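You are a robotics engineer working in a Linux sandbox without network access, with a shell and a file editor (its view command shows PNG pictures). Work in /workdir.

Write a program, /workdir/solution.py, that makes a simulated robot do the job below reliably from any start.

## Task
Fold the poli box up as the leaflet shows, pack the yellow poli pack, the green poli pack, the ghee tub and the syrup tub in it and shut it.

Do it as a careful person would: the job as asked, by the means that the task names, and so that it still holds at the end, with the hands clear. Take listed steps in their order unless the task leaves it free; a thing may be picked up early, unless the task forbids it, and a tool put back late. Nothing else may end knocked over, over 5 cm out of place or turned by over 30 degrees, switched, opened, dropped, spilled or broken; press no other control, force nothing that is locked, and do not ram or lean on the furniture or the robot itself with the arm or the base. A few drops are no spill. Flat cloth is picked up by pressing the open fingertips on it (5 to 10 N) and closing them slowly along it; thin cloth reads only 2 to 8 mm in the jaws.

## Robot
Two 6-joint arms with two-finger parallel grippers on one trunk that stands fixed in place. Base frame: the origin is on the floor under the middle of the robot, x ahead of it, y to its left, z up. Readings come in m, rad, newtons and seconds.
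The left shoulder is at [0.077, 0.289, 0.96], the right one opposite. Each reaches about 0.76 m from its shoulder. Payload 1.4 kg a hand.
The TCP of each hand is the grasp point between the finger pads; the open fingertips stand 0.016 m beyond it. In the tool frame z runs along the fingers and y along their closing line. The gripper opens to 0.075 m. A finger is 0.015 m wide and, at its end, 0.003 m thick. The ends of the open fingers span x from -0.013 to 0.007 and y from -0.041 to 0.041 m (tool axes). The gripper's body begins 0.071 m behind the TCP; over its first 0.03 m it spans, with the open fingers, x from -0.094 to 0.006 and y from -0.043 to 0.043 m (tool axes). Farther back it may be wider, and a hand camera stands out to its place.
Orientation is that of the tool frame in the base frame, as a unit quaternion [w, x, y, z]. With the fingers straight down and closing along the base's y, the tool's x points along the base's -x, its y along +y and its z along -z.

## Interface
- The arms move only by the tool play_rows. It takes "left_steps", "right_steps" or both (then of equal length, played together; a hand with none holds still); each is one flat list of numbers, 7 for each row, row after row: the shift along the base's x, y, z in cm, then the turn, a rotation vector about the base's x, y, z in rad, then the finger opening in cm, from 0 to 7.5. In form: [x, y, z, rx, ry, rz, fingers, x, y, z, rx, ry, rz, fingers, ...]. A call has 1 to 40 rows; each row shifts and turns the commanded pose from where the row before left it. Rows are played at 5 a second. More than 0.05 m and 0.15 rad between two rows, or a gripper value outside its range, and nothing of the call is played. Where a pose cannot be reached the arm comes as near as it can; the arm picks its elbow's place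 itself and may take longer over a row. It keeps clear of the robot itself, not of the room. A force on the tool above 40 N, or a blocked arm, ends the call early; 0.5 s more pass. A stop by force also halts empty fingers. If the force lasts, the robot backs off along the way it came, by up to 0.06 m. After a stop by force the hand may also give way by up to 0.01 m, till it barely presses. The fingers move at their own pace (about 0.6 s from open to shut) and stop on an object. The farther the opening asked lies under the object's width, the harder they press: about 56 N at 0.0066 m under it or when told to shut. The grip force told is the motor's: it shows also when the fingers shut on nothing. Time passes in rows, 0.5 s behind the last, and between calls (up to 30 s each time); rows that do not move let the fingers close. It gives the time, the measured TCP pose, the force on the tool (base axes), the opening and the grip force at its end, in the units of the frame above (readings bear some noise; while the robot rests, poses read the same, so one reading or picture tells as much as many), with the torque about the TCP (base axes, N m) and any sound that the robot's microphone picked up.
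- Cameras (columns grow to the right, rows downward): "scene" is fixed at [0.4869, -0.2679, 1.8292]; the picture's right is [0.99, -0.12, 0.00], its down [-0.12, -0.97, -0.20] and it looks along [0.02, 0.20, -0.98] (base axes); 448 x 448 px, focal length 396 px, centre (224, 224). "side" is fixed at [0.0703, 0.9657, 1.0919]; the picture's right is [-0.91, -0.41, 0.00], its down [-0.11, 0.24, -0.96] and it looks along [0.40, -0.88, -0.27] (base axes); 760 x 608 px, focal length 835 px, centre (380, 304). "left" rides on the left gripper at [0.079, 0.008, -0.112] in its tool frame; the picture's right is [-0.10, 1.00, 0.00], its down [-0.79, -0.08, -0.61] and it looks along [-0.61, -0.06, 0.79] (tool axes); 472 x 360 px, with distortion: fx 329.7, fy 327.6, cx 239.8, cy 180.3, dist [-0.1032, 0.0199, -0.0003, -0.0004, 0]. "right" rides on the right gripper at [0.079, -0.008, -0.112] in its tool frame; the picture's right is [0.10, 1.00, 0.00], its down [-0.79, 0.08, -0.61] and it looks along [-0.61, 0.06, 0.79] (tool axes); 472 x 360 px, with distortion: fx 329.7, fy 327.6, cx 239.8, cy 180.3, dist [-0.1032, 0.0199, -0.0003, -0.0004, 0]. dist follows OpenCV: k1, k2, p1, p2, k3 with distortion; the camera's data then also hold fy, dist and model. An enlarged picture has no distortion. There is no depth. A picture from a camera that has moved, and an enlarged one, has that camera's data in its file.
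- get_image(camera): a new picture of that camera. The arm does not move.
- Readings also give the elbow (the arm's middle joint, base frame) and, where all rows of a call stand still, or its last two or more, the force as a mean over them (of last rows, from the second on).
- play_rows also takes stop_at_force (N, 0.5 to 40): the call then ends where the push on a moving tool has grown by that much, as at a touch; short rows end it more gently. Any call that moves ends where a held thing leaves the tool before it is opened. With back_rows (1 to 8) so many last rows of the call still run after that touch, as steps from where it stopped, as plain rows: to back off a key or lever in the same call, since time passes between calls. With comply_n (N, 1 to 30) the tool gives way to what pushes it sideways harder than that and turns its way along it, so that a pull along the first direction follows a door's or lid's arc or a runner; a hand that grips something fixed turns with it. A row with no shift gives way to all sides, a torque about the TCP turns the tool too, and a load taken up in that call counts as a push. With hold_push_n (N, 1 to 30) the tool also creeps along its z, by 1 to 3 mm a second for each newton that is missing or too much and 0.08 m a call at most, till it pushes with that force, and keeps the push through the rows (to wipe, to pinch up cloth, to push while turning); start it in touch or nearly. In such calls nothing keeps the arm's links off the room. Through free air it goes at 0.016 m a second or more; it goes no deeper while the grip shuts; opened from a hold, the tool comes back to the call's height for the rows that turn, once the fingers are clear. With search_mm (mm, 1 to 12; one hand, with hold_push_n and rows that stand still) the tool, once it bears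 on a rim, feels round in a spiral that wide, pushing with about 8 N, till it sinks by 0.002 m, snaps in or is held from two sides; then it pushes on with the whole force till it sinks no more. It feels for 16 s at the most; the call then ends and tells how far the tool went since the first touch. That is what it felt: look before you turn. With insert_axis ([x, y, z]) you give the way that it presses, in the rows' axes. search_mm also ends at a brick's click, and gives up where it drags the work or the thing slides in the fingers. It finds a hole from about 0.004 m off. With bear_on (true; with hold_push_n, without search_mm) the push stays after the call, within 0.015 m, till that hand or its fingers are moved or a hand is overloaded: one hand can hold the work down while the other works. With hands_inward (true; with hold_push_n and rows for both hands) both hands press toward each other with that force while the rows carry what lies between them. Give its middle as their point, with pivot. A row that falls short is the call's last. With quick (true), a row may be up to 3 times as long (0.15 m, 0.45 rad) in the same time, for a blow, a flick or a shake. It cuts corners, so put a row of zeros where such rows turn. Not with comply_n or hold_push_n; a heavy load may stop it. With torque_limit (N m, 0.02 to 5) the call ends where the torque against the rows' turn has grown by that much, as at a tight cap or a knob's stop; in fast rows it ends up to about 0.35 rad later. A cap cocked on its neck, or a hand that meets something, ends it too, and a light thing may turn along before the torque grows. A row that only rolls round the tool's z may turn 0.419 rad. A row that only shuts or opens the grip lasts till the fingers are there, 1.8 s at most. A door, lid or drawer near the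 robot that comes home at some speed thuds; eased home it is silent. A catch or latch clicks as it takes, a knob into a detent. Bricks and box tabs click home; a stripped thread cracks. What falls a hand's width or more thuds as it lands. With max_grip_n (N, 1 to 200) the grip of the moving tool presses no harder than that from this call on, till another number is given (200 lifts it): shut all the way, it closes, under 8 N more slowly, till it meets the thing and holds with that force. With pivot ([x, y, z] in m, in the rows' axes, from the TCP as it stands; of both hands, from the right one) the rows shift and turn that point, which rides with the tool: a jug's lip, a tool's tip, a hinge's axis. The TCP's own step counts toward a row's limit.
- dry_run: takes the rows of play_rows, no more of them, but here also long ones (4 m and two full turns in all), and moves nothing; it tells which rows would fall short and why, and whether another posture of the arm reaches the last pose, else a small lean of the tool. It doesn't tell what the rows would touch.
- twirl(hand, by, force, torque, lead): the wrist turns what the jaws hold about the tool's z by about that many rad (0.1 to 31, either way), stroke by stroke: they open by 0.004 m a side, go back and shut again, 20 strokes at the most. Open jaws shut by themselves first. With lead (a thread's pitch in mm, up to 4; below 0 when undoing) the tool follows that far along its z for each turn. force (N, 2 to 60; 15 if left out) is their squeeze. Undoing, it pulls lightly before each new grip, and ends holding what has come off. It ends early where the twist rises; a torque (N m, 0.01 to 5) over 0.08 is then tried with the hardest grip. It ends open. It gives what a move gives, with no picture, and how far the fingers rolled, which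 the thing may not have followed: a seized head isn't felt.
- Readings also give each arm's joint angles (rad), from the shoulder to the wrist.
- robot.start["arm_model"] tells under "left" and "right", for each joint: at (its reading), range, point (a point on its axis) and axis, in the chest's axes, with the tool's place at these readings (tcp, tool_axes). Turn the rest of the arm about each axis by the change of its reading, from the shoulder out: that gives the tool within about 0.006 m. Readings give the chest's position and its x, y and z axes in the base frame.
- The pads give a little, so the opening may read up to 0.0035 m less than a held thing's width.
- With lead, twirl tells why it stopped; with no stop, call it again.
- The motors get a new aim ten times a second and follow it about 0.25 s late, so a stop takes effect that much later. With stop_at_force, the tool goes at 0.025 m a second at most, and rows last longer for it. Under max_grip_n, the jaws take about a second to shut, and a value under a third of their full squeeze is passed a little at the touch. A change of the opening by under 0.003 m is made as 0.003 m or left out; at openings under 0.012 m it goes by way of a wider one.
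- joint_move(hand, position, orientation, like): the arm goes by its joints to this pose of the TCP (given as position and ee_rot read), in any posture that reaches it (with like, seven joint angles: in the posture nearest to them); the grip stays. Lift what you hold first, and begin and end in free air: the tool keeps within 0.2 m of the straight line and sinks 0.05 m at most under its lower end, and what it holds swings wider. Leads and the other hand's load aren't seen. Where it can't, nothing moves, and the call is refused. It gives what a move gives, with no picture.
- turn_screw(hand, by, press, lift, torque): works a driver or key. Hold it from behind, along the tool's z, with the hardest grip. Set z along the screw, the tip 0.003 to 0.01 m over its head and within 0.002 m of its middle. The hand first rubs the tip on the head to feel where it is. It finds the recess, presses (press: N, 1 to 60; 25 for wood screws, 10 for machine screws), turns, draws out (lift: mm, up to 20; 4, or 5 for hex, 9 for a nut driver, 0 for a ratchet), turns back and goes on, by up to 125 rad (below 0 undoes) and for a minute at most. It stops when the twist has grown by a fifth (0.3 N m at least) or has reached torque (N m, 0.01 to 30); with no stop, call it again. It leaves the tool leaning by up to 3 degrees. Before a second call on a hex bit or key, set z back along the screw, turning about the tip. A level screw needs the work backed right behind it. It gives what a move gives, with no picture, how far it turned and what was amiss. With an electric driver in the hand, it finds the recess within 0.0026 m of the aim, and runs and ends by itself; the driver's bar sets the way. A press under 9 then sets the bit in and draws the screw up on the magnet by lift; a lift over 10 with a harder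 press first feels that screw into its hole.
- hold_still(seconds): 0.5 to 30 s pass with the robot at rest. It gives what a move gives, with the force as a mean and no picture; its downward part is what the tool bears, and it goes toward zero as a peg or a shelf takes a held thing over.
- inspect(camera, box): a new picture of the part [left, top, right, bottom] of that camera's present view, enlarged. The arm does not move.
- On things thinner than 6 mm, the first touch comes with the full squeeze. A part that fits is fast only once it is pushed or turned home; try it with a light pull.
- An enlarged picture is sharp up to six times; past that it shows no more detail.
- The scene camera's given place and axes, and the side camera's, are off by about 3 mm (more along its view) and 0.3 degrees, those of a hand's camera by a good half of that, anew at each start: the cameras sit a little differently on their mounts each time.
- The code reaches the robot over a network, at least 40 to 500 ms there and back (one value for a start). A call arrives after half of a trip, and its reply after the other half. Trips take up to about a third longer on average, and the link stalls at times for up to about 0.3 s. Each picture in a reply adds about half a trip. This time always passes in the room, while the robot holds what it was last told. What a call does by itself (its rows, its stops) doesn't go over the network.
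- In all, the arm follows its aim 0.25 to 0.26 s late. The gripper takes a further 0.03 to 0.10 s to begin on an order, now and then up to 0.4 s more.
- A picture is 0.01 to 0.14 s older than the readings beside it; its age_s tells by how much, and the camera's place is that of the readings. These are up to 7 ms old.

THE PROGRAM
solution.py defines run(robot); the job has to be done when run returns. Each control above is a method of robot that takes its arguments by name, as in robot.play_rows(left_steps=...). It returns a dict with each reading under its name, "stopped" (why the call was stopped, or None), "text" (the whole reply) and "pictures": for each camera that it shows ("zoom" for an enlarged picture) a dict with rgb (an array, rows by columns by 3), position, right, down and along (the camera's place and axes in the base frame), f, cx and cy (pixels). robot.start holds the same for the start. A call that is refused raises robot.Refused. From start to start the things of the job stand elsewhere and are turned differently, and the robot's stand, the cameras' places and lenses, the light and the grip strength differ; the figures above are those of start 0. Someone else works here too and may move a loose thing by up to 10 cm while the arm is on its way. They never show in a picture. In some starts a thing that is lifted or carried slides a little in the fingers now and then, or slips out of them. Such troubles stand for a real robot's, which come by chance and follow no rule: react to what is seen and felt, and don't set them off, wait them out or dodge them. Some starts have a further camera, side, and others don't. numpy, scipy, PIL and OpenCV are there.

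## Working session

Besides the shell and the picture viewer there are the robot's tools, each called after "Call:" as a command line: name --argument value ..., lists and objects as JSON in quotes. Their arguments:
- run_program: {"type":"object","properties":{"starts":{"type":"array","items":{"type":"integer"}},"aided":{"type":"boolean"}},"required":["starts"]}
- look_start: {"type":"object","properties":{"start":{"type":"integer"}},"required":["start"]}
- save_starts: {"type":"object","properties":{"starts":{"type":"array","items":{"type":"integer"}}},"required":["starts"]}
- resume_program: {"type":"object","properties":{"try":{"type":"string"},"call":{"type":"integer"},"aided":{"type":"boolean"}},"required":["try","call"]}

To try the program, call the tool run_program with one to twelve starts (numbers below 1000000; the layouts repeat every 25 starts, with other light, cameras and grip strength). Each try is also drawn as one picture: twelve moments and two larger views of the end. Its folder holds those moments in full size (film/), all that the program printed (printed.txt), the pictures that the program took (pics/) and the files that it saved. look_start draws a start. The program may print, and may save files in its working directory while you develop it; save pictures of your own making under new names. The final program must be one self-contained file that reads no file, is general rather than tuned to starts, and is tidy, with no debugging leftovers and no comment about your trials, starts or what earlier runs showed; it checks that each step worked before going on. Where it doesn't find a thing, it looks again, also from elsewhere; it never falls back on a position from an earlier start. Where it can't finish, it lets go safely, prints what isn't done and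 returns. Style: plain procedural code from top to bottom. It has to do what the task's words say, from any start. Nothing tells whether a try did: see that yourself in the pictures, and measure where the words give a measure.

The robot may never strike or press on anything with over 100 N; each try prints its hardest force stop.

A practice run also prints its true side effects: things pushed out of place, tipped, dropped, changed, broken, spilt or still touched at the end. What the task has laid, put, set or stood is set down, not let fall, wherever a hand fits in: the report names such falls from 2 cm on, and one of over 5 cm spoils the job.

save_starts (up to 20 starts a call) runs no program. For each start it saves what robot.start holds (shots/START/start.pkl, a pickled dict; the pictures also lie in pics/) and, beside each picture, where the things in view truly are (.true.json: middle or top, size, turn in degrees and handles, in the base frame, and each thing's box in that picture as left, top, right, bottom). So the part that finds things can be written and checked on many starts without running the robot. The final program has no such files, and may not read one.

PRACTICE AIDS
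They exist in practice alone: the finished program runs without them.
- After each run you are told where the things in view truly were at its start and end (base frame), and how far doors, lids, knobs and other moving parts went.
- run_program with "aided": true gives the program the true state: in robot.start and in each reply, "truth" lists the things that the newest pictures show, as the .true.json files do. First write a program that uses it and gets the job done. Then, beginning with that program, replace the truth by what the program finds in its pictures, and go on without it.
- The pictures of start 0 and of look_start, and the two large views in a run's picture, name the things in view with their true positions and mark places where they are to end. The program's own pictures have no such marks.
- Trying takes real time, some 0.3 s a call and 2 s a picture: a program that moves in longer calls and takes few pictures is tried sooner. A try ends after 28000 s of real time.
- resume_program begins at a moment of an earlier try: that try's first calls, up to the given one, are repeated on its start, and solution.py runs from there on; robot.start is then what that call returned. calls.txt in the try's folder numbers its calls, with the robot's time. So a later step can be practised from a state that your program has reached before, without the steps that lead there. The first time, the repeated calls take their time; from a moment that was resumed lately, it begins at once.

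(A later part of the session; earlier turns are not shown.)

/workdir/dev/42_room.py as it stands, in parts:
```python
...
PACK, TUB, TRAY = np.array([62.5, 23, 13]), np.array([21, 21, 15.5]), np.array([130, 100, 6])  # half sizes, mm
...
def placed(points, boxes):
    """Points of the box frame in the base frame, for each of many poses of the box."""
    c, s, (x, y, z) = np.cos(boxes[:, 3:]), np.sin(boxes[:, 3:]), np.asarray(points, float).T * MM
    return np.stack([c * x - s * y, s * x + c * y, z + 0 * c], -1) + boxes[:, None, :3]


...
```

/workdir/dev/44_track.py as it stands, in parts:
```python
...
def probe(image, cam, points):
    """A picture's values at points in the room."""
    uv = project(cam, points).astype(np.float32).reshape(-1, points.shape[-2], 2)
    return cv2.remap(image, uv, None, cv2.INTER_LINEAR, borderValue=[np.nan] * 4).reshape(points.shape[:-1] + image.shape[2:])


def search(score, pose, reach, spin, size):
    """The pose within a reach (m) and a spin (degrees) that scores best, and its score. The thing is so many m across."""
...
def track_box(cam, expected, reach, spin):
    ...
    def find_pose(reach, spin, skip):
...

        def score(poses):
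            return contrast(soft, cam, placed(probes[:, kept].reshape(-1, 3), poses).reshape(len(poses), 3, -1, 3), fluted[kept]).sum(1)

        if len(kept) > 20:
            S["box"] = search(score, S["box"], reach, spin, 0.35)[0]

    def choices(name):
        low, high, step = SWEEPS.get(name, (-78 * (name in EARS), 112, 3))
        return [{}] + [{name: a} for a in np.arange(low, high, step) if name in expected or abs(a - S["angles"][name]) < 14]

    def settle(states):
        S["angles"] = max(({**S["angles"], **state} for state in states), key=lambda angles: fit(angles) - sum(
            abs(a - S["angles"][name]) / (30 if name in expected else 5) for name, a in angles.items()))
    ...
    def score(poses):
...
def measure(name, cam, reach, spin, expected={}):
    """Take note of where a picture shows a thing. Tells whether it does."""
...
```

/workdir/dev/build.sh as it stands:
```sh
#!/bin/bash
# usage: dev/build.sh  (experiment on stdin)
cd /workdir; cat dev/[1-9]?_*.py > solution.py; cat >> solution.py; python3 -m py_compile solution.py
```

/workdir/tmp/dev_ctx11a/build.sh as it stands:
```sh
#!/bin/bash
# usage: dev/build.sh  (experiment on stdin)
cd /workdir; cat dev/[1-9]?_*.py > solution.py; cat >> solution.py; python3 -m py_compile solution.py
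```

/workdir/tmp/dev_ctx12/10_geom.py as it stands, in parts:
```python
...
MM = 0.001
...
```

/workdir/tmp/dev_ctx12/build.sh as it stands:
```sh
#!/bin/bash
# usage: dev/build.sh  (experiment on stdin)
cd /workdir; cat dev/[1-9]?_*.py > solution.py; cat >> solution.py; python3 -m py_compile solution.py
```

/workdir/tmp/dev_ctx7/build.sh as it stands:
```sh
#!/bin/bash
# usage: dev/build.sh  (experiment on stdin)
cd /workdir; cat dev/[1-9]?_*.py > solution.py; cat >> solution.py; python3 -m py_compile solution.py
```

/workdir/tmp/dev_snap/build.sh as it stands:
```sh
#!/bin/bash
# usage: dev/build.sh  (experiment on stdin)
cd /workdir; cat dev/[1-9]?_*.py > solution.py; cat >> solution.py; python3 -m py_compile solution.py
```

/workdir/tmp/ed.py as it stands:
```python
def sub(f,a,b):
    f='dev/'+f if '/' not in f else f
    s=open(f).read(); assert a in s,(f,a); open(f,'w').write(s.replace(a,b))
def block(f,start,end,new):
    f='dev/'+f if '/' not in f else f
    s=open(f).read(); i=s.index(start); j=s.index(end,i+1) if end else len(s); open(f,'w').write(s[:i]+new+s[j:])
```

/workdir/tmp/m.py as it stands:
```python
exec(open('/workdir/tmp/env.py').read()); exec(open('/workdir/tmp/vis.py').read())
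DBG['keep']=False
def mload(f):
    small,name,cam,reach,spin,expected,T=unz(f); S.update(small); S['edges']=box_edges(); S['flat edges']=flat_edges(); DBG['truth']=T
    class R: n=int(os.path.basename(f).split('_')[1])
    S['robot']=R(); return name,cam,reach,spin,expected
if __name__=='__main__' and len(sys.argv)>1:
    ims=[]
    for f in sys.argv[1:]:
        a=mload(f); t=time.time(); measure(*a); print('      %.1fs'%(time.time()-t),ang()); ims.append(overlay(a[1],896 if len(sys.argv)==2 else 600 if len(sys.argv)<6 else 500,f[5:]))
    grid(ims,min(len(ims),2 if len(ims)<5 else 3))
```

View /workdir/tmp/a.png

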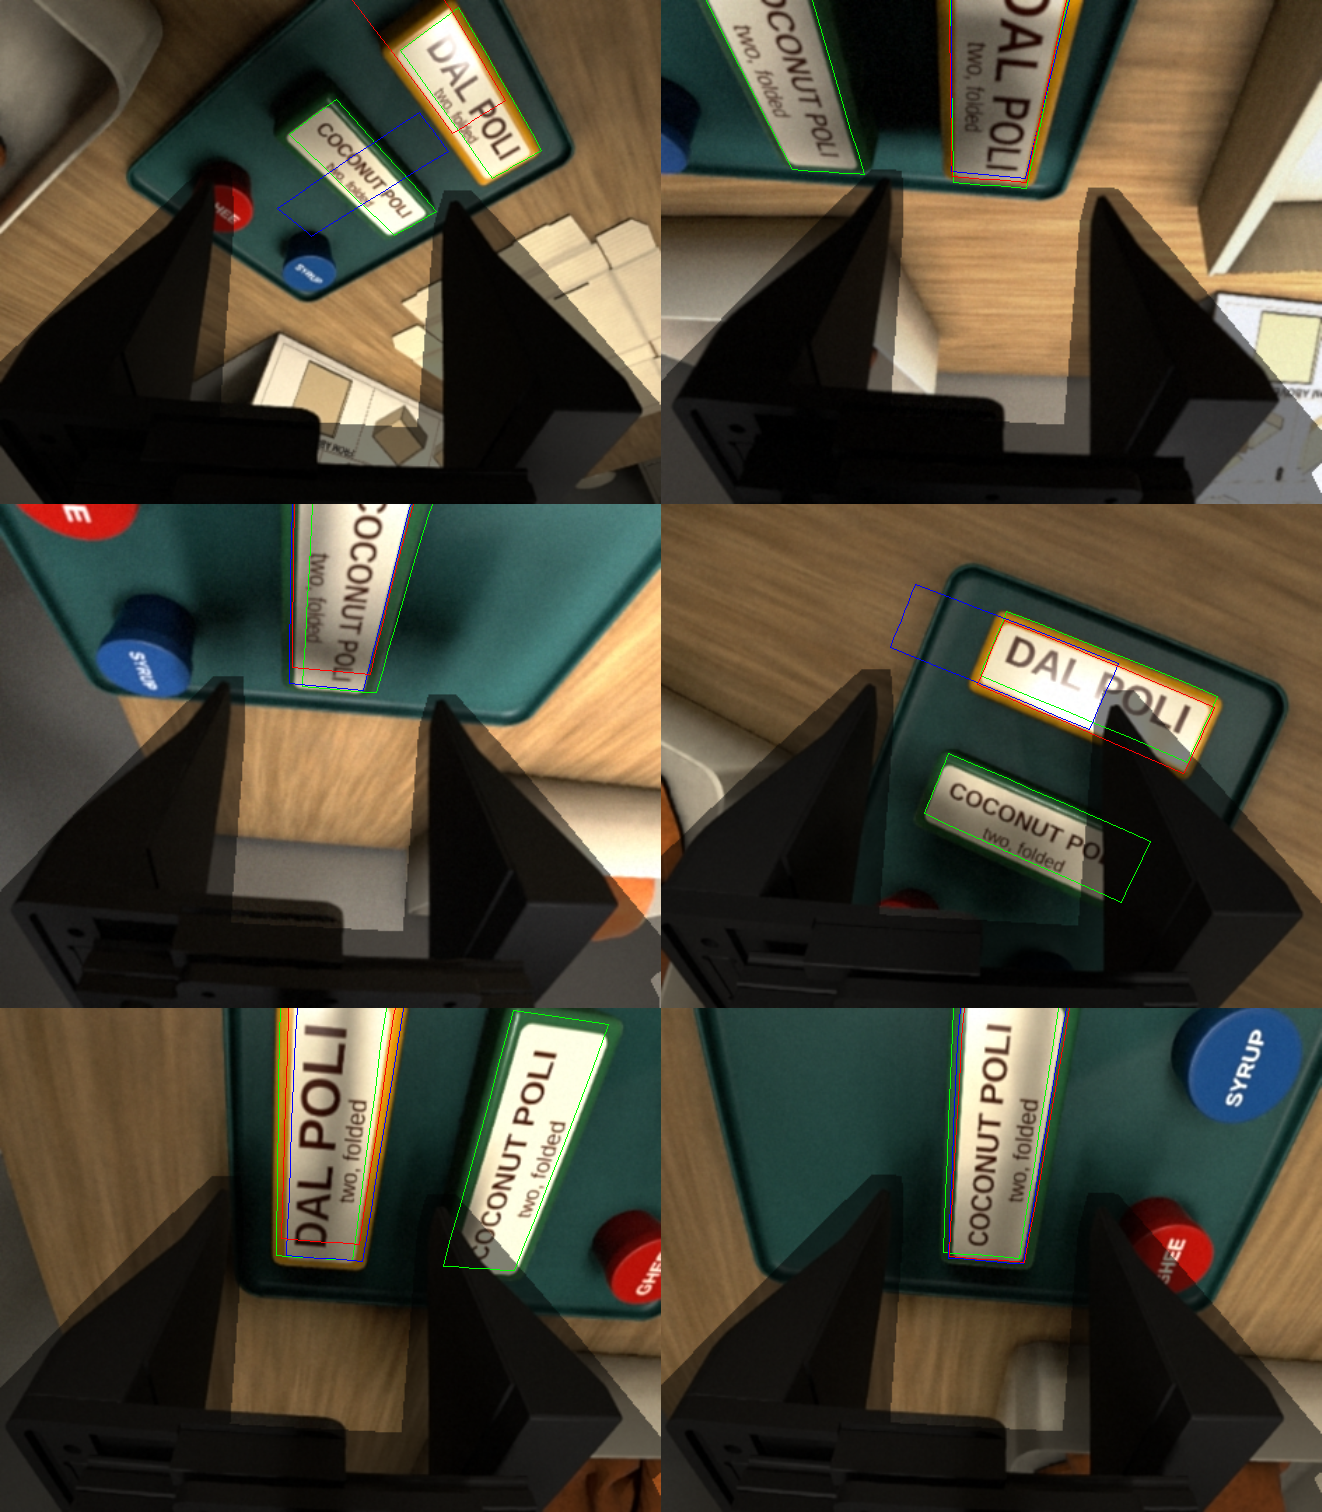

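```bash
cd /workdir; cat > tmp/t44.py <<'E'
import sys; sys.argv=sys.argv[:1]
exec(open('/workdir/tmp/m.py').read())
import io,contextlib
out=[]
for f in sorted(glob.glob('runs/08[0-9]_start*/m_*.pkz')):
    if f.endswith('_B.pkz'): continue
    name,cam,reach,spin,ex=mload(f)
    b=io.StringIO()
    with contextlib.redirect_stdout(b): measure(name,cam,reach,spin)
    out.append(f[5:]+' '+b.getvalue().strip())
open(os.environ['O'],'w').write('\n'.join(out)+'\n')
E
export OMP_NUM_THREADS=1; O=tmp/o1.txt python3 tmp/t44.py &
sleep 5; python3 - <<'E'
exec(open('/workdir/tmp/ed.py').read())
sub('dev/44_track.py','''    def score(poses):
        world = placed(rings, poses).reshape(len(poses), 2, -1, 3)
        inner, outer = np.moveaxis(probe(hue, cam, world), 1, 0)
        if half is PACK:  # a white label in a coloured border
            step = np.clip(-np.diff(probe(blue, cam, world), axis=1)[:, 0] / 1.2, -0.2, 1)
            gain = step * (0.15 + 0.85 * outer)
        else:
            gain = inner - outer
        return np.nansum(gain, 1) / np.maximum(np.isfinite(gain).sum(1), 0.6 * len(points))

    return search(score, pose, reach, spin * (half is not TUB), 2 * half[0] * MM)
''','''    def gains(poses):
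        world = placed(rings, poses).reshape(len(poses), 2, -1, 3)
        inner, outer = np.moveaxis(probe(hue, cam, world), 1, 0)
        if half is PACK:  # a white label in a coloured border
            return np.clip(-np.diff(probe(blue, cam, world), axis=1)[:, 0] / 1.2, -0.2, 1) * (0.15 + 0.85 * outer)
        return inner - outer

    pose = search(lambda poses: np.nan_to_num(gains(poses), nan=0.1).sum(1), pose, reach, spin * (half is not TUB), 2 * half[0] * MM)[0]
    gain = gains(pose[None])
    return pose, np.nansum(gain) / max(np.isfinite(gain).sum(), 0.6 * len(points))
''')
E
O=tmp/o2.txt python3 tmp/t44.py; wait; wc -l tmp/o1.txt; python3 - <<'E'
import re
for a,b in zip(open('/workdir/tmp/o1.txt'),open('/workdir/tmp/o2.txt')):
    da,db=(eval(re.search(r'd(\[.*?\])',x).group(1)) for x in (a,b))
    if max(abs(da[0]-db[0]),abs(da[1]-db[1]))>2 or ('NO' in a)!=('NO' in b): print(a.strip()); print('      ',b.strip().split(' ',1)[1])
E
```

```text
233 tmp/o1.txt
080_start16/m_401_GPP.pkz see GPP #401 right q0.48  d[-9, 9, 0] err[-14, 5, 0]
       see GPP #401 right q0.47  d[-5, 6, 0] err[-11, 2, 0]
080_start7/m_376_YPP.pkz see YPP #376 right q0.85  d[-3, 10, 0] err[2, 10, -1]
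       see YPP #376 right q0.85  d[-3, 6, 0] err[2, 7, 0]
080_start7/m_43_YPP.pkz see YPP #43 right WIDE q0.66  d[-81, -53, -90] err[6, -51, 0]
       see YPP #43 right WIDE q0.89  d[-83, -4, 89] err[4, -2, -1]
082_start5/m_384_GPP.pkz see GPP #384 left q0.67  d[-4, 3, 1] err[-13, 2, 0]
       see GPP #384 left q0.74  d[2, -1, 1] err[-8, -2, 0]
089_start7/m_50_YPP.pkz see YPP #50 right WIDE q0.66  d[-82, -52, -90]
       see YPP #50 right WIDE q0.89  d[-83, -4, 90]
```

```bash
cd /workdir; dev/build.sh </dev/null; python3 -c "import ast;ast.parse(open('solution.py').read())"
```

```text
(no output)
```

Call:
run_program --starts '[100,101,102,103,104,105,106,107,108,109,110,111]' --aided true

```text
start 100: the program ran to its end; ended at 723 s after 159 calls; force stops 1, the hardest at 40 N; side effects: poli box on the floor; picture: runs/090_start100/film.png
truly, at the start (base frame, m): poli box middle [0.373, 0.09, 0.741], turned 49.0 degrees; poli pack middle [0.678, -0.099, 0.757], turned -55.0 degrees; poli box inside top [0.372, 0.091, 0.743], turned 49.0 degrees; poli pack middle [0.612, -0.145, 0.757], turned -55.0 degrees; ghee tub middle [0.516, -0.156, 0.759], turned -55.0 degrees; syrup tub middle [0.568, -0.23, 0.759], turned -55.0 degrees; poli box left side middle [0.297, 0.003, 0.741], turned to 0.0 degrees (shut 90.0, open 0.0); poli box back wall middle [0.282, 0.17, 0.741], turned to -0.0 degrees (shut 90.0, open 0.0); poli box left back ear middle [0.207, 0.082, 0.741], turned to 0.0 degrees (shut 90.0, open 0.0); poli box front wall middle [0.464, 0.011, 0.741], turned to -0.0 degrees (shut 90.0, open 0.0); poli box left front ear middle [0.39, -0.077, 0.741], turned to -0.0 degrees (shut 90.0, open 0.0); poli box right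 side middle [0.449, 0.178, 0.741], turned to 0.0 degrees (shut 90.0, open 0.0); poli box wall top middle [0.485, -0.007, 0.741], turned to -0.0 degrees (shut 90.0, open 0.0); poli box right back ear middle [0.358, 0.256, 0.741], turned to 0.0 degrees (shut 90.0, open 0.0); poli box inner wall middle [0.505, -0.025, 0.741], turned to 0.0 degrees (shut 90.0, open 0.0); poli box right front ear middle [0.542, 0.097, 0.741], turned to -0.0 degrees (shut 90.0, open 0.0)
truly, at the end (base frame, m): poli box middle [0.649, -0.313, 0.031], turned 51.0 degrees; poli pack middle [0.677, -0.101, 0.757], turned -54.0 degrees; poli pack middle [0.611, -0.147, 0.757], turned -54.0 degrees; ghee tub middle [0.535, -0.182, 0.759], turned -53.0 degrees; syrup tub middle [0.568, -0.233, 0.759], turned -54.0 degrees
truly, parts that move: poli box left side turns from 90 (shut) to 0 (open) degrees: 0 at the start, 0 to 144.9 on the way, 86.1 at the end; poli box back wall turns from 90 (shut) to 0 (open) degrees: -0 at the start, -1.2 to 0.1 on the way, -0.5 at the end; poli box left back ear turns from 90 (shut) to 0 (open) degrees: 0 at the start, -24.6 to 0.7 on the way, -11.2 at the end; poli box front wall turns from 90 (shut) to 0 (open) degrees: -0 at the start, -0.4 to 0.2 on the way, -0.4 at the end; poli box left front ear turns from 90 (shut) to 0 (open) degrees: -0 at the start, -24.6 to 0.6 on the way, -11.2 at the end; poli box right side turns from 90 (shut) to 0 (open) degrees: 0 at the start, 0 to 160.2 on the way, 90.2 at the end; poli box wall top turns from 90 (shut) to 0 (open) degrees: -0 at the start, -0 to -0 on the way, 0 at the end; poli box right back ear turns from 90 (shut) to 0 (open) degrees: 0 at the start, -76.7 to 0.1 on the way, -43.4 at the end

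start 101: the program ran to its end; ended at 2122 s after 523 calls; force stops 1, the hardest at 40 N; side effects: none; picture: runs/090_start101/film.png
truly, at the start (base frame, m): poli box middle [0.407, 0.157, 0.741], turned 7.0 degrees; poli pack middle [0.328, -0.183, 0.757], turned 98.0 degrees; poli box inside top [0.407, 0.159, 0.743], turned 7.0 degrees; poli pack middle [0.407, -0.172, 0.757], turned 98.0 degrees; ghee tub middle [0.498, -0.205, 0.759], turned 98.0 degrees; syrup tub middle [0.485, -0.116, 0.759], turned 98.0 degrees; order tray middle [0.412, -0.171, 0.746], turned 98.0 degrees; poli box left side middle [0.292, 0.143, 0.741], turned to 0.0 degrees (shut 90.0, open 0.0); poli box left front ear middle [0.308, 0.021, 0.741], turned to -0.0 degrees (shut 90.0, open 0.0); poli box left back ear middle [0.277, 0.262, 0.741], turned to 0.0 degrees (shut 90.0, open 0.0); poli box inner wall middle [0.429, -0.016, 0.741], turned to 0.0 degrees (shut 90.0, open 0.0); poli box front wall middle [0.422, 0.038, 0.741], turned to -0.0 degrees (shut 90.0, open 0.0); poli box wall top middle [0.426, 0.01, 0.741], turned to -0.0 degrees (shut 90.0, open 0.0); poli box back wall middle [0.392, 0.277, 0.741], turned to -0.0 degrees (shut 90.0, open 0.0); poli box right side middle [0.522, 0.172, 0.741], turned to 0.0 degrees (shut 90.0, open 0.0); poli box right front ear middle [0.537, 0.05, 0.741], turned to -0.0 degrees (shut 90.0, open 0.0)
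truly, at the end (base frame, m): poli box middle [0.633, -0.235, 0.741], turned 9.0 degrees; poli pack middle [0.576, -0.241, 0.756], turned 101.0 degrees; poli box inside top [0.632, -0.233, 0.743], turned 9.0 degrees; poli pack middle [0.634, -0.221, 0.756], turned 100.0 degrees; ghee tub middle [0.68, -0.184, 0.758], turned 97.0 degrees; syrup tub middle [0.689, -0.253, 0.758], turned 98.0 degrees
truly, parts that move: poli box left side turns from 90 (shut) to 0 (open) degrees: 0 at the start, 0 to 147.1 on the way, 91.6 at the end; poli box left front ear turns from 90 (shut) to 0 (open) degrees: -0 at the start, -29.7 to 157 on the way, 89.6 at the end; poli box left back ear turns from 90 (shut) to 0 (open) degrees: 0 at the start, -27.3 to 157.4 on the way, 90.3 at the end; poli box inner wall turns from 90 (shut) to 0 (open) degrees: 0 at the start, 0 to 108.6 on the way, 90 at the end; poli box front wall turns from 90 (shut) to 0 (open) degrees: -0 at the start, -0.3 to 90.5 on the way, 90 at the end; poli box wall top turns from 90 (shut) to 0 (open) degrees: -0 at the start, -0.2 to 90.8 on the way, 89.1 at the end; poli box back wall turns from 90 (shut) to 0 (open) degrees: -0 at the start, -2.5 to 90.5 on the way, 50.6 at the end; poli box right side turns from 90 (shut) to 0 (open) degrees: 0 at the start, 0 to 146.1 on the way, 91.6 at the end

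start 102: the program ran to its end; ended at 1780 s after 507 calls; force stops 0; side effects: none; picture: runs/090_start102/film.png
truly, at the start (base frame, m): poli box middle [0.31, 0.237, 0.741], turned 46.0 degrees; poli pack middle [0.545, 0.028, 0.757], turned -34.0 degrees; poli box inside top [0.309, 0.238, 0.743], turned 46.0 degrees; poli pack middle [0.5, -0.038, 0.757], turned -34.0 degrees; ghee tub middle [0.415, -0.083, 0.759], turned -34.0 degrees; syrup tub middle [0.49, -0.134, 0.759], turned -34.0 degrees; poli box right side middle [0.391, 0.321, 0.741], turned to 0.0 degrees (shut 90.0, open 0.0); poli box back wall middle [0.223, 0.321, 0.741], turned to -0.0 degrees (shut 90.0, open 0.0); poli box left side middle [0.23, 0.154, 0.741], turned to 0.0 degrees (shut 90.0, open 0.0); poli box front wall middle [0.398, 0.153, 0.741], turned to -0.0 degrees (shut 90.0, open 0.0); poli box wall top middle [0.417, 0.134, 0.741], turned to -0.0 degrees (shut 90.0, open 0.0); poli box right back ear middle [0.304, 0.404, 0.741], turned to 0.0 degrees (shut 90.0, open 0.0); poli box left back ear middle [0.144, 0.237, 0.741], turned to 0.0 degrees (shut 90.0, open 0.0); poli box right front ear middle [0.479, 0.236, 0.741], turned to -0.0 degrees (shut 90.0, open 0.0); poli box left front ear middle [0.319, 0.069, 0.741], turned to -0.0 degrees (shut 90.0, open 0.0); poli box inner wall middle [0.437, 0.116, 0.741], turned to 0.0 degrees (shut 90.0, open 0.0)
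truly, at the end (base frame, m): poli box middle [0.354, 0.183, 0.741], turned 162.0 degrees; poli pack middle [0.36, 0.225, 0.756], turned 161.0 degrees; poli box inside top [0.354, 0.182, 0.743], turned 162.0 degrees; poli pack middle [0.348, 0.167, 0.756], turned -18.0 degrees; ghee tub middle [0.365, 0.113, 0.758], turned -18.0 degrees; syrup tub middle [0.296, 0.136, 0.758], turned -18.0 degrees
truly, parts that move: poli box right side turns from 90 (shut) to 0 (open) degrees: 0 at the start, 0 to 160.2 on the way, 89.6 at the end; poli box back wall turns from 90 (shut) to 0 (open) degrees: -0 at the start, -2.4 to 90.5 on the way, 87.5 at the end; poli box left side turns from 90 (shut) to 0 (open) degrees: 0 at the start, 0 to 159.9 on the way, 89.7 at the end; poli box front wall turns from 90 (shut) to 0 (open) degrees: -0 at the start, -2 to 90.6 on the way, 89.4 at the end; poli box wall top turns from 90 (shut) to 0 (open) degrees: -0 at the start, -0 to 91.8 on the way, 90.6 at the end; poli box right back ear turns from 90 (shut) to 0 (open) degrees: 0 at the start, -76.5 to 157.5 on the way, 89.4 at the end; poli box left back ear turns from 90 (shut) to 0 (open) degrees: 0 at the start, -75.8 to 158 on the way, 89.9 at the end; poli box right front ear turns from 90 (shut) to 0 (open) degrees: -0 at the start, -76.5 to 157.8 on the way, 89.6 at the end

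start 103: the program ran to its end; ended at 838 s after 222 calls; force stops 0; side effects: wash basket was pushed out of place; poli box left side is still touched; poli box left front ear is still touched; picture: runs/090_start103/film.png
truly, at the start (base frame, m): poli box middle [0.401, 0.271, 0.741], turned 36.0 degrees; poli pack middle [0.54, -0.074, 0.757], turned 122.0 degrees; poli box inside top [0.4, 0.273, 0.743], turned 36.0 degrees; poli pack middle [0.607, -0.032, 0.757], turned 122.0 degrees; ghee tub middle [0.703, -0.024, 0.759], turned 122.0 degrees; syrup tub middle [0.655, 0.052, 0.759], turned 122.0 degrees; poli box left side middle [0.308, 0.203, 0.741], turned to 0.0 degrees (shut 90.0, open 0.0); poli box left front ear middle [0.38, 0.104, 0.741], turned to -0.0 degrees (shut 90.0, open 0.0); poli box left back ear middle [0.237, 0.3, 0.741], turned to 0.0 degrees (shut 90.0, open 0.0); poli box front wall middle [0.472, 0.174, 0.741], turned to -0.0 degrees (shut 90.0, open 0.0); poli box back wall middle [0.329, 0.368, 0.741], turned to -0.0 degrees (shut 90.0, open 0.0); poli box wall top middle [0.489, 0.152, 0.741], turned to -0.0 degrees (shut 90.0, open 0.0); poli box inner wall middle [0.505, 0.13, 0.741], turned to 0.0 degrees (shut 90.0, open 0.0); poli box left lid wing middle [0.174, 0.401, 0.741], turned to 0.0 degrees (shut 90.0, open 0.0); poli box right side middle [0.494, 0.34, 0.741], turned to 0.0 degrees (shut 90.0, open 0.0); poli box right front ear middle [0.567, 0.241, 0.741], turned to -0.0 degrees (shut 90.0, open 0.0)
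truly, at the end (base frame, m): poli box middle [0.232, 0.005, 0.135], turned 45.0 degrees; poli pack middle [0.544, -0.055, 0.757], turned 107.0 degrees; poli box inside top [0.232, 0.004, 0.133], turned 45.0 degrees; poli pack middle [0.585, -0.007, 0.757], turned 113.0 degrees; ghee tub middle [0.673, 0.007, 0.759], turned 133.0 degrees; syrup tub middle [0.694, 0.052, 0.759], turned -18.0 degrees
truly, parts that move: poli box left side turns from 90 (shut) to 0 (open) degrees: 0 at the start, 0 to 146.3 on the way, 69.8 at the end; poli box left front ear turns from 90 (shut) to 0 (open) degrees: -0 at the start, -24.5 to 153.4 on the way, 89 at the end; poli box left back ear turns from 90 (shut) to 0 (open) degrees: 0 at the start, -27.9 to 0.1 on the way, -13.1 at the end; poli box front wall turns from 90 (shut) to 0 (open) degrees: -0 at the start, -12.8 to 0.7 on the way, 0.4 at the end; poli box back wall turns from 90 (shut) to 0 (open) degrees: -0 at the start, -10 to 0.1 on the way, -0.1 at the end; poli box wall top turns from 90 (shut) to 0 (open) degrees: -0 at the start, -2.3 to -0 on the way, -1.5 at the end; poli box inner wall turns from 90 (shut) to 0 (open) degrees: 0 at the start, -1.8 to 0 on the way, -1.5 at the end; poli box left lid wing turns from 90 (shut) to 0 (open) degrees: 0 at the start, 0 to 7.4 on the way, 0.3 at the end

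start 104: the program ran to its end; ended at 1892 s after 495 calls; force stops 0; side effects: none; picture: runs/090_start104/film.png
truly, at the start (base frame, m): poli box middle [0.493, 0.247, 0.741], turned 14.0 degrees; poli pack middle [0.355, -0.195, 0.757], turned -178.0 degrees; poli box inside top [0.493, 0.249, 0.743], turned 14.0 degrees; poli pack middle [0.353, -0.115, 0.757], turned -178.0 degrees; ghee tub middle [0.396, -0.029, 0.759], turned -178.0 degrees; syrup tub middle [0.306, -0.031, 0.759], turned -178.0 degrees; poli box left side middle [0.381, 0.218, 0.741], turned to 0.0 degrees (shut 90.0, open 0.0); order tray middle [0.353, -0.11, 0.746], turned -178.0 degrees; poli box left front ear middle [0.412, 0.1, 0.741], turned to -0.0 degrees (shut 90.0, open 0.0); poli box left back ear middle [0.351, 0.335, 0.741], turned to 0.0 degrees (shut 90.0, open 0.0); poli box front wall middle [0.523, 0.13, 0.741], turned to -0.0 degrees (shut 90.0, open 0.0); poli box wall top middle [0.53, 0.103, 0.741], turned to -0.0 degrees (shut 90.0, open 0.0); poli box back wall middle [0.463, 0.364, 0.741], turned to -0.0 degrees (shut 90.0, open 0.0); poli box inner wall middle [0.537, 0.077, 0.741], turned to 0.0 degrees (shut 90.0, open 0.0); poli box left lid wing middle [0.331, 0.452, 0.741], turned to 0.0 degrees (shut 90.0, open 0.0); poli box right side middle [0.605, 0.276, 0.741], turned to 0.0 degrees (shut 90.0, open 0.0)
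truly, at the end (base frame, m): poli box middle [0.523, 0.139, 0.741], turned 33.0 degrees; poli pack middle [0.474, 0.118, 0.756], turned -57.0 degrees; poli box inside top [0.522, 0.141, 0.743], turned 33.0 degrees; poli pack middle [0.522, 0.146, 0.756], turned 124.0 degrees; ghee tub middle [0.542, 0.204, 0.758], turned 124.0 degrees; syrup tub middle [0.582, 0.145, 0.758], turned 124.0 degrees
truly, parts that move: poli box left side turns from 90 (shut) to 0 (open) degrees: 0 at the start, 0 to 145.9 on the way, 90 at the end; poli box left front ear turns from 90 (shut) to 0 (open) degrees: -0 at the start, -23.8 to 157.3 on the way, 89.6 at the end; poli box left back ear turns from 90 (shut) to 0 (open) degrees: 0 at the start, -27.5 to 157.4 on the way, 89.4 at the end; poli box front wall turns from 90 (shut) to 0 (open) degrees: -0 at the start, -0.6 to 90.2 on the way, 89.4 at the end; poli box wall top turns from 90 (shut) to 0 (open) degrees: -0 at the start, -0.2 to 93.6 on the way, 89.7 at the end; poli box back wall turns from 90 (shut) to 0 (open) degrees: -0 at the start, -2.3 to 90.5 on the way, 87.5 at the end; poli box inner wall turns from 90 (shut) to 0 (open) degrees: 0 at the start, 0 to 110.1 on the way, 89.5 at the end; poli box left lid wing turns from 90 (shut) to 0 (open) degrees: 0 at the start, 0 to 158.2 on the way, 92.5 at the end

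start 105: the program ran to its end; ended at 1011 s after 237 calls; force stops 0; side effects: poli tray was pushed out of place; poli box back is still touched; poli box left back ear is still touched; picture: runs/090_start105/film.png
truly, at the start (base frame, m): poli box middle [0.313, 0.165, 0.741], turned 52.0 degrees; poli pack middle [0.691, 0.083, 0.757], turned -48.0 degrees; poli box inside top [0.311, 0.166, 0.743], turned 52.0 degrees; poli pack middle [0.631, 0.03, 0.757], turned -48.0 degrees; ghee tub middle [0.538, 0.007, 0.759], turned -48.0 degrees; syrup tub middle [0.598, -0.06, 0.759], turned -48.0 degrees; poli box right side middle [0.383, 0.257, 0.741], turned to 0.0 degrees (shut 90.0, open 0.0); poli box back wall middle [0.217, 0.239, 0.741], turned to -0.0 degrees (shut 90.0, open 0.0); poli box right back ear middle [0.288, 0.33, 0.741], turned to 0.0 degrees (shut 90.0, open 0.0); poli box front wall middle [0.408, 0.092, 0.741], turned to -0.0 degrees (shut 90.0, open 0.0); poli box right front ear middle [0.48, 0.182, 0.741], turned to -0.0 degrees (shut 90.0, open 0.0); poli box wall top middle [0.43, 0.075, 0.741], turned to -0.0 degrees (shut 90.0, open 0.0); poli box left side middle [0.242, 0.074, 0.741], turned to 0.0 degrees (shut 90.0, open 0.0); poli box inner wall middle [0.451, 0.058, 0.741], turned to 0.0 degrees (shut 90.0, open 0.0); poli box left back ear middle [0.147, 0.147, 0.741], turned to 0.0 degrees (shut 90.0, open 0.0); poli box left front ear middle [0.339, -0.001, 0.741], turned to -0.0 degrees (shut 90.0, open 0.0)
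truly, at the end (base frame, m): poli box middle [0.262, 0.301, 0.875], turned 77.0 degrees; poli pack middle [0.663, -0.168, 0.757], turned 41.0 degrees; poli box inside top [0.26, 0.302, 0.876], turned 77.0 degrees; poli pack middle [0.716, -0.229, 0.757], turned 41.0 degrees; ghee tub middle [0.738, -0.323, 0.759], turned 41.0 degrees; syrup tub middle [0.806, -0.263, 0.759], turned 41.0 degrees; poli box left front ear middle [0.327, 0.236, 0.951], turned to 89.6 degrees (shut 90.0, open 0.0); poli box left side middle [0.235, 0.217, 0.922], turned to 77.6 degrees (shut 90.0, open 0.0); poli box right side middle [0.275, 0.394, 0.873], turned to 92.0 degrees (shut 90.0, open 0.0); poli box right front ear middle [0.389, 0.394, 0.909], turned to -28.9 degrees (shut 90.0, open 0.0); poli box front wall middle [0.376, 0.287, 0.915], turned to -1.2 degrees (shut 90.0, open 0.0); poli box wall top middle [0.401, 0.284, 0.924], turned to -1.2 degrees (shut 90.0, open 0.0); poli box inner wall middle [0.427, 0.28, 0.931], turned to -1.2 degrees (shut 90.0, open 0.0); poli box right back ear middle [0.182, 0.379, 0.848], turned to 89.4 degrees (shut 90.0, open 0.0); poli box left back ear middle [0.124, 0.22, 0.883], turned to -25.4 degrees (shut 90.0, open 0.0); poli box back wall middle [0.189, 0.304, 0.828], turned to -120.1 degrees (shut 90.0, open 0.0)
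truly, parts that move: poli box right side turns from 90 (shut) to 0 (open) degrees: 0 at the start, 0 to 158.1 on the way, 92 at the end; poli box back wall turns from 90 (shut) to 0 (open) degrees: -0 at the start, -120.1 to 0.3 on the way, -120.1 at the end; poli box right back ear turns from 90 (shut) to 0 (open) degrees: 0 at the start, -69.9 to 156.7 on the way, 89.4 at the end; poli box front wall turns from 90 (shut) to 0 (open) degrees: -0 at the start, -5.8 to 8.7 on the way, -1.2 at the end; poli box right front ear turns from 90 (shut) to 0 (open) degrees: -0 at the start, -65.6 to -0 on the way, -28.9 at the end; poli box wall top turns from 90 (shut) to 0 (open) degrees: -0 at the start, -3.2 to 4.5 on the way, -1.2 at the end; poli box left side turns from 90 (shut) to 0 (open) degrees: 0 at the start, 0 to 151.3 on the way, 77.6 at the end; poli box inner wall turns from 90 (shut) to 0 (open) degrees: 0 at the start, -2.7 to 3.8 on the way, -1.2 at the end

start 106: the program ran to its end; ended at 1875 s after 522 calls; force stops 0; side effects: none; picture: runs/090_start106/film.png
truly, at the start (base frame, m): poli box middle [0.398, 0.191, 0.741], turned 31.0 degrees; poli pack middle [0.706, 0.018, 0.757], turned -38.0 degrees; poli box inside top [0.398, 0.192, 0.743], turned 31.0 degrees; poli pack middle [0.657, -0.045, 0.757], turned -38.0 degrees; ghee tub middle [0.57, -0.085, 0.759], turned -38.0 degrees; syrup tub middle [0.641, -0.14, 0.759], turned -38.0 degrees; poli box left side middle [0.3, 0.131, 0.741], turned to 0.0 degrees (shut 90.0, open 0.0); poli box left back ear middle [0.237, 0.234, 0.741], turned to 0.0 degrees (shut 90.0, open 0.0); poli box left front ear middle [0.363, 0.026, 0.741], turned to -0.0 degrees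 (shut 90.0, open 0.0); poli box back wall middle [0.336, 0.294, 0.741], turned to -0.0 degrees (shut 90.0, open 0.0); poli box front wall middle [0.461, 0.088, 0.741], turned to -0.0 degrees (shut 90.0, open 0.0); poli box wall top middle [0.475, 0.064, 0.741], turned to -0.0 degrees (shut 90.0, open 0.0); poli box inner wall middle [0.489, 0.041, 0.741], turned to 0.0 degrees (shut 90.0, open 0.0); poli box right side middle [0.497, 0.251, 0.741], turned to 0.0 degrees (shut 90.0, open 0.0); poli box left lid wing middle [0.184, 0.341, 0.741], turned to 0.0 degrees (shut 90.0, open 0.0); poli box right back ear middle [0.435, 0.354, 0.741], turned to 0.0 degrees (shut 90.0, open 0.0)
truly, at the end (base frame, m): poli box middle [0.384, 0.107, 0.741], turned 168.0 degrees; poli pack middle [0.392, 0.148, 0.756], turned 167.0 degrees; poli box inside top [0.383, 0.105, 0.743], turned 168.0 degrees; poli pack middle [0.378, 0.091, 0.756], turned 168.0 degrees; ghee tub middle [0.408, 0.031, 0.758], turned -102.0 degrees; syrup tub middle [0.337, 0.048, 0.758], turned -102.0 degrees
truly, parts that move: poli box left side turns from 90 (shut) to 0 (open) degrees: 0 at the start, 0 to 146.9 on the way, 89.6 at the end; poli box left back ear turns from 90 (shut) to 0 (open) degrees: 0 at the start, -28.6 to 157.1 on the way, 89.4 at the end; poli box left front ear turns from 90 (shut) to 0 (open) degrees: -0 at the start, -26.3 to 157.4 on the way, 89.6 at the end; poli box back wall turns from 90 (shut) to 0 (open) degrees: -0 at the start, -2.4 to 90.5 on the way, 87.5 at the end; poli box front wall turns from 90 (shut) to 0 (open) degrees: -0 at the start, -4.2 to 90.8 on the way, 89.4 at the end; poli box wall top turns from 90 (shut) to 0 (open) degrees: -0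 at the start, -0.2 to 91.5 on the way, 91.2 at the end; poli box inner wall turns from 90 (shut) to 0 (open) degrees: 0 at the start, 0 to 109.2 on the way, 88 at the end; poli box right side turns from 90 (shut) to 0 (open) degrees: 0 at the start, 0 to 160.2 on the way, 89.6 at the end

start 107: the program ran to its end; ended at 1693 s after 463 calls; force stops 1, the hardest at 40 N; side effects: none; picture: runs/090_start107/film.png
truly, at the start (base frame, m): poli box middle [0.359, -0.152, 0.741], turned 3.0 degrees; poli pack middle [0.31, -0.517, 0.757], turned 92.0 degrees; poli box inside top [0.359, -0.15, 0.743], turned 3.0 degrees; poli pack middle [0.39, -0.514, 0.757], turned 92.0 degrees; ghee tub middle [0.476, -0.556, 0.759], turned 92.0 degrees; syrup tub middle [0.473, -0.466, 0.759], turned 92.0 degrees; poli box left back ear middle [0.237, -0.038, 0.741], turned to 0.0 degrees (shut 90.0, open 0.0); poli box back wall middle [0.352, -0.031, 0.741], turned to -0.0 degrees (shut 90.0, open 0.0); poli box left lid wing middle [0.24, 0.081, 0.741], turned to 0.0 degrees (shut 90.0, open 0.0); poli box lid middle [0.346, 0.084, 0.741], turned to 0.0 degrees (shut 90.0, open 0.0); poli box left side middle [0.244, -0.158, 0.741], turned to 0.0 degrees (shut 90.0, open 0.0); poli box right back ear middle [0.468, -0.025, 0.741], turned to 0.0 degrees (shut 90.0, open 0.0); poli box right lid wing middle [0.451, 0.093, 0.741], turned to 0.0 degrees (shut 90.0, open 0.0); poli box lid flap middle [0.34, 0.195, 0.741], turned to 0.0 degrees (shut 90.0, open 0.0); poli box right side middle [0.475, -0.145, 0.741], turned to 0.0 degrees (shut 90.0, open 0.0); order tray middle [0.395, -0.514, 0.746], turned 92.0 degrees
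truly, at the end (base frame, m): poli box middle [0.419, -0.107, 0.741], turned 22.0 degrees; poli pack middle [0.439, -0.158, 0.756], turned -158.0 degrees; poli box inside top [0.419, -0.106, 0.743], turned 22.0 degrees; poli pack middle [0.413, -0.097, 0.756], turned -158.0 degrees; ghee tub middle [0.36, -0.06, 0.758], turned -40.0 degrees; syrup tub middle [0.427, -0.032, 0.758], turned 22.0 degrees
truly, parts that move: poli box left back ear turns from 90 (shut) to 0 (open) degrees: 0 at the start, -75.8 to 157.8 on the way, 89.4 at the end; poli box back wall turns from 90 (shut) to 0 (open) degrees: -0 at the start, -3.2 to 90.5 on the way, 86.8 at the end; poli box left lid wing turns from 90 (shut) to 0 (open) degrees: 0 at the start, 0 to 156.7 on the way, 90.5 at the end; poli box lid turns from 90 (shut) to 0 (open) degrees: 0 at the start, -0.3 to 92.7 on the way, 92.7 at the end; poli box left side turns from 90 (shut) to 0 (open) degrees: 0 at the start, 0 to 159.9 on the way, 90.2 at the end; poli box right back ear turns from 90 (shut) to 0 (open) degrees: 0 at the start, -24.4 to 155.1 on the way, 89.4 at the end; poli box right lid wing turns from 90 (shut) to 0 (open) degrees: 0 at the start, -0.1 to 157.6 on the way, 91 at the end; poli box lid flap turns from 90 (shut) to 0 (open) degrees: 0 at the start, -18.4 to 101 on the way, 86.9 at the end

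start 108: the program ran to its end; ended at 2783 s after 685 calls; force stops 3, the hardest at 41 N; side effects: none; picture: runs/090_start108/film.png
truly, at the start (base frame, m): poli box middle [0.391, -0.105, 0.741], turned -19.0 degrees; poli pack middle [0.526, -0.355, 0.757], turned -3.0 degrees; poli box inside top [0.391, -0.103, 0.743], turned -19.0 degrees; poli pack middle [0.521, -0.435, 0.757], turned -3.0 degrees; ghee tub middle [0.471, -0.517, 0.759], turned -3.0 degrees; syrup tub middle [0.561, -0.523, 0.759], turned -3.0 degrees; poli box left side middle [0.281, -0.068, 0.741], turned to 0.0 degrees (shut 90.0, open 0.0); poli box left back ear middle [0.32, 0.046, 0.741], turned to 0.0 degrees (shut 90.0, open 0.0); poli box left front ear middle [0.242, -0.184, 0.741], turned to -0.0 degrees (shut 90.0, open 0.0); poli box inner wall middle [0.335, -0.27, 0.741], turned to 0.0 degrees (shut 90.0, open 0.0); poli box wall top middle [0.343, -0.245, 0.741], turned to -0.0 degrees (shut 90.0, open 0.0); poli box back wall middle [0.429, 0.01, 0.741], turned to -0.0 degrees (shut 90.0, open 0.0); poli box front wall middle [0.352, -0.219, 0.741], turned to -0.0 degrees (shut 90.0, open 0.0); poli box left lid wing middle [0.367, 0.156, 0.741], turned to 0.0 degrees (shut 90.0, open 0.0); poli box lid middle [0.466, 0.119, 0.741], turned to 0.0 degrees (shut 90.0, open 0.0); poli box right front ear middle [0.461, -0.258, 0.741], turned to -0.0 degrees (shut 90.0, open 0.0)
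truly, at the end (base frame, m): poli box middle [0.383, 0.414, 0.741], turned 177.0 degrees; poli pack middle [0.388, 0.461, 0.756], turned 179.0 degrees; poli box inside top [0.383, 0.413, 0.743], turned 177.0 degrees; poli pack middle [0.384, 0.415, 0.756], turned 179.0 degrees; ghee tub middle [0.424, 0.371, 0.758], turned 8.0 degrees; syrup tub middle [0.344, 0.372, 0.758], turned -174.0 degrees; poli box lid flap middle [0.38, 0.354, 0.964], turned to 50.8 degrees (shut 90.0, open 0.0); poli box right lid wing middle [0.291, 0.336, 0.866], turned to 89.6 degrees (shut 90.0, open 0.0); poli box lid middle [0.377, 0.312, 0.868], turned to 52.9 degrees (shut 90.0, open 0.0)
truly, parts that move: poli box left side turns from 90 (shut) to 0 (open) degrees: 0 at the start, 0 to 150.2 on the way, 91.6 at the end; poli box left back ear turns from 90 (shut) to 0 (open) degrees: 0 at the start, -39.2 to 156.3 on the way, 90.6 at the end; poli box left front ear turns from 90 (shut) to 0 (open) degrees: -0 at the start, -43.3 to 154.5 on the way, 89.6 at the end; poli box inner wall turns from 90 (shut) to 0 (open) degrees: 0 at the start, 0 to 110.7 on the way, 90.7 at the end; poli box wall top turns from 90 (shut) to 0 (open) degrees: -0 at the start, -0.2 to 91.9 on the way, 88.4 at the end; poli box back wall turns from 90 (shut) to 0 (open) degrees: -0 at the start, -2.5 to 90.5 on the way, 52.2 at the end; poli box front wall turns from 90 (shut) to 0 (open) degrees: -0 at the start, -3.7 to 90 on the way, 89.4 at the end; poli box left lid wing turns from 90 (shut) to 0 (open) degrees: 0 at the start, 0 to 155.5 on the way, 89.6 at the end

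start 109: the program ran to its end; ended at 973 s after 246 calls; force stops 0; side effects: poli box lid is still touched; poli box left dust is still touched; picture: runs/090_start109/film.png
truly, at the start (base frame, m): poli box middle [0.43, 0.156, 0.741], turned 48.0 degrees; poli pack middle [0.731, -0.012, 0.757], turned -39.0 degrees; poli box inside top [0.429, 0.157, 0.743], turned 48.0 degrees; poli pack middle [0.681, -0.075, 0.757], turned -39.0 degrees; ghee tub middle [0.593, -0.113, 0.759], turned -39.0 degrees; syrup tub middle [0.663, -0.169, 0.759], turned -39.0 degrees; poli box left back ear middle [0.263, 0.152, 0.741], turned to 0.0 degrees (shut 90.0, open 0.0); poli box left side middle [0.352, 0.071, 0.741], turned to 0.0 degrees (shut 90.0, open 0.0); poli box back wall middle [0.341, 0.237, 0.741], turned to -0.0 degrees (shut 90.0, open 0.0); poli box left lid wing middle [0.182, 0.239, 0.741], turned to 0.0 degrees (shut 90.0, open 0.0); poli box left front ear middle [0.443, -0.012, 0.741], turned to -0.0 degrees (shut 90.0, open 0.0); poli box lid middle [0.255, 0.315, 0.741], turned to 0.0 degrees (shut 90.0, open 0.0); poli box front wall middle [0.519, 0.075, 0.741], turned to -0.0 degrees (shut 90.0, open 0.0); poli box right back ear middle [0.419, 0.322, 0.741], turned to 0.0 degrees (shut 90.0, open 0.0); poli box right side middle [0.508, 0.242, 0.741], turned to 0.0 degrees (shut 90.0, open 0.0); poli box wall top middle [0.54, 0.057, 0.741], turned to -0.0 degrees (shut 90.0, open 0.0)
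truly, at the end (base frame, m): poli box middle [0.345, 0.417, 0.814], turned -21.0 degrees; poli pack middle [0.719, -0.01, 0.757], turned -38.0 degrees; poli box inside top [0.344, 0.415, 0.812], turned -21.0 degrees; poli pack middle [0.67, -0.074, 0.757], turned -38.0 degrees; ghee tub middle [0.601, -0.135, 0.759], turned -42.0 degrees; syrup tub middle [0.652, -0.167, 0.759], turned -38.0 degrees; poli box left lid wing middle [0.167, 0.229, 0.855], turned to -0.6 degrees (shut 90.0, open 0.0); poli box left back ear middle [0.248, 0.353, 0.81], turned to 89.6 degrees (shut 90.0, open 0.0); poli box left side middle [0.257, 0.45, 0.812], turned to 89.5 degrees (shut 90.0, open 0.0); poli box back wall middle [0.303, 0.304, 0.82], turned to -1.6 degrees (shut 90.0, open 0.0); poli box lid middle [0.264, 0.195, 0.83], turned to -1.3 degrees (shut 90.0, open 0.0)
truly, parts that move: poli box left back ear turns from 90 (shut) to 0 (open) degrees: 0 at the start, -74.6 to 157.2 on the way, 89.6 at the end; poli box left side turns from 90 (shut) to 0 (open) degrees: 0 at the start, 0 to 159.6 on the way, 89.5 at the end; poli box back wall turns from 90 (shut) to 0 (open) degrees: -0 at the start, -3.9 to 0.7 on the way, -1.6 at the end; poli box left lid wing turns from 90 (shut) to 0 (open) degrees: 0 at the start, -0.7 to 0.1 on the way, -0.6 at the end; poli box left front ear turns from 90 (shut) to 0 (open) degrees: -0 at the start, -74.6 to 157.9 on the way, 90 at the end; poli box lid turns from 90 (shut) to 0 (open) degrees: 0 at the start, -2.2 to 2.1 on the way, -1.3 at the end; poli box front wall turns from 90 (shut) to 0 (open) degrees: -0 at the start, -4.9 to 1.1 on the way, 1.1 at the end; poli box right back ear turns from 90 (shut) to 0 (open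) degrees: 0 at the start, -74.8 to 0.1 on the way, -34.2 at the end

start 110: the program ran to its end; ended at 1250 s after 351 calls; force stops 0; side effects: none; picture: runs/090_start110/film.png
truly, at the start (base frame, m): poli box middle [0.496, 0.251, 0.741], turned -8.0 degrees; poli pack middle [0.376, -0.034, 0.757], turned 7.0 degrees; poli box inside top [0.496, 0.252, 0.743], turned -8.0 degrees; poli pack middle [0.386, -0.113, 0.757], turned 7.0 degrees; ghee tub middle [0.352, -0.203, 0.759], turned 7.0 degrees; syrup tub middle [0.441, -0.192, 0.759], turned 7.0 degrees; order tray middle [0.386, -0.118, 0.746], turned 7.0 degrees; poli box left front ear middle [0.364, 0.146, 0.741], turned to -0.0 degrees (shut 90.0, open 0.0); poli box left side middle [0.382, 0.267, 0.741], turned to 0.0 degrees (shut 90.0, open 0.0); poli box front wall middle [0.478, 0.131, 0.741], turned to -0.0 degrees (shut 90.0, open 0.0); poli box wall top middle [0.474, 0.104, 0.741], turned to -0.0 degrees (shut 90.0, open 0.0); poli box inner wall middle [0.471, 0.077, 0.741], turned to 0.0 degrees (shut 90.0, open 0.0); poli box left back ear middle [0.399, 0.386, 0.741], turned to 0.0 degrees (shut 90.0, open 0.0); poli box right front ear middle [0.592, 0.113, 0.741], turned to -0.0 degrees (shut 90.0, open 0.0); poli box back wall middle [0.514, 0.37, 0.741], turned to -0.0 degrees (shut 90.0, open 0.0); washing basket middle [0.668, -0.365, 0.78], turned 180.0 degrees
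truly, at the end (base frame, m): poli box middle [0.43, 0.195, 0.741], turned -1.0 degrees; poli pack middle [0.387, -0.037, 0.757], turned 5.0 degrees; poli box inside top [0.43, 0.197, 0.743], turned -1.0 degrees; poli pack middle [0.396, -0.117, 0.757], turned 5.0 degrees; ghee tub middle [0.358, -0.206, 0.759], turned 5.0 degrees; syrup tub middle [0.447, -0.198, 0.759], turned 5.0 degrees
truly, parts that move: poli box left front ear turns from 90 (shut) to 0 (open) degrees: -0 at the start, -77.6 to 157.2 on the way, 92.1 at the end; poli box left side turns from 90 (shut) to 0 (open) degrees: 0 at the start, 0 to 160.5 on the way, 89.8 at the end; poli box front wall turns from 90 (shut) to 0 (open) degrees: -0 at the start, -3.6 to 90.3 on the way, 16.5 at the end; poli box wall top turns from 90 (shut) to 0 (open) degrees: -0 at the start, -0.2 to 88.1 on the way, 49.3 at the end; poli box inner wall turns from 90 (shut) to 0 (open) degrees: 0 at the start, 0 to 110.4 on the way, 62.3 at the end; poli box left back ear turns from 90 (shut) to 0 (open) degrees: 0 at the start, -77.5 to 158 on the way, 90.4 at the end; poli box right front ear turns from 90 (shut) to 0 (open) degrees: -0 at the start, -75.2 to 142.1 on the way, 83 at the end; poli box back wall turns from 90 (shut) to 0 (open) degrees: -0 at the start, -2.4 to 1.4 on the way, -0 at the end

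start 111: the program ran to its end; ended at 1818 s after 500 calls; force stops 0; side effects: none; picture: runs/090_start111/film.png
truly, at the start (base frame, m): poli box middle [0.332, 0.199, 0.741], turned 74.0 degrees; poli pack middle [0.611, 0.018, 0.757], turned -43.0 degrees; poli box inside top [0.331, 0.199, 0.743], turned 74.0 degrees; poli pack middle [0.556, -0.04, 0.757], turned -43.0 degrees; ghee tub middle [0.465, -0.071, 0.759], turned -43.0 degrees; syrup tub middle [0.53, -0.132, 0.759], turned -43.0 degrees; poli box left side middle [0.3, 0.088, 0.741], turned to 0.0 degrees (shut 90.0, open 0.0); poli box left back ear middle [0.185, 0.121, 0.741], turned to 0.0 degrees (shut 90.0, open 0.0); poli box left front ear middle [0.418, 0.054, 0.741], turned to -0.0 degrees (shut 90.0, open 0.0); poli box back wall middle [0.216, 0.232, 0.741], turned to -0.0 degrees (shut 90.0, open 0.0); poli box front wall middle [0.448, 0.165, 0.741], turned to -0.0 degrees (shut 90.0, open 0.0); poli box wall top middle [0.475, 0.158, 0.741], turned to -0.0 degrees (shut 90.0, open 0.0); poli box inner wall middle [0.5, 0.15, 0.741], turned to 0.0 degrees (shut 90.0, open 0.0); poli box right side middle [0.364, 0.31, 0.741], turned to 0.0 degrees (shut 90.0, open 0.0); poli box right back ear middle [0.249, 0.343, 0.741], turned to 0.0 degrees (shut 90.0, open 0.0); poli box right front ear middle [0.482, 0.276, 0.741], turned to -0.0 degrees (shut 90.0, open 0.0)
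truly, at the end (base frame, m): poli box middle [0.448, 0.151, 0.741], turned 149.0 degrees; poli pack middle [0.467, 0.19, 0.756], turned -32.0 degrees; poli box inside top [0.447, 0.15, 0.743], turned 149.0 degrees; poli pack middle [0.439, 0.138, 0.756], turned 149.0 degrees; ghee tub middle [0.445, 0.077, 0.758], turned -90.0 degrees; syrup tub middle [0.38, 0.112, 0.758], turned 29.0 degrees
truly, parts that move: poli box left side turns from 90 (shut) to 0 (open) degrees: 0 at the start, 0 to 151 on the way, 90.5 at the end; poli box left back ear turns from 90 (shut) to 0 (open) degrees: 0 at the start, -46.2 to 157.8 on the way, 89.5 at the end; poli box left front ear turns from 90 (shut) to 0 (open) degrees: -0 at the start, -40.1 to 157.8 on the way, 89.6 at the end; poli box back wall turns from 90 (shut) to 0 (open) degrees: -0 at the start, -2.3 to 90.5 on the way, 87.5 at the end; poli box front wall turns from 90 (shut) to 0 (open) degrees: -0 at the start, -2.7 to 90.6 on the way, 89.4 at the end; poli box wall top turns from 90 (shut) to 0 (open) degrees: -0 at the start, -0.1 to 94.2 on the way, 89.5 at the end; poli box inner wall turns from 90 (shut) to 0 (open) degrees: 0 at the start, 0 to 107.9 on the way, 89.8 at the end; poli box right side turns from 90 (shut) to 0 (open) degrees: 0 at the start, 0 to 160.1 on the way, 89.6 at the end
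```

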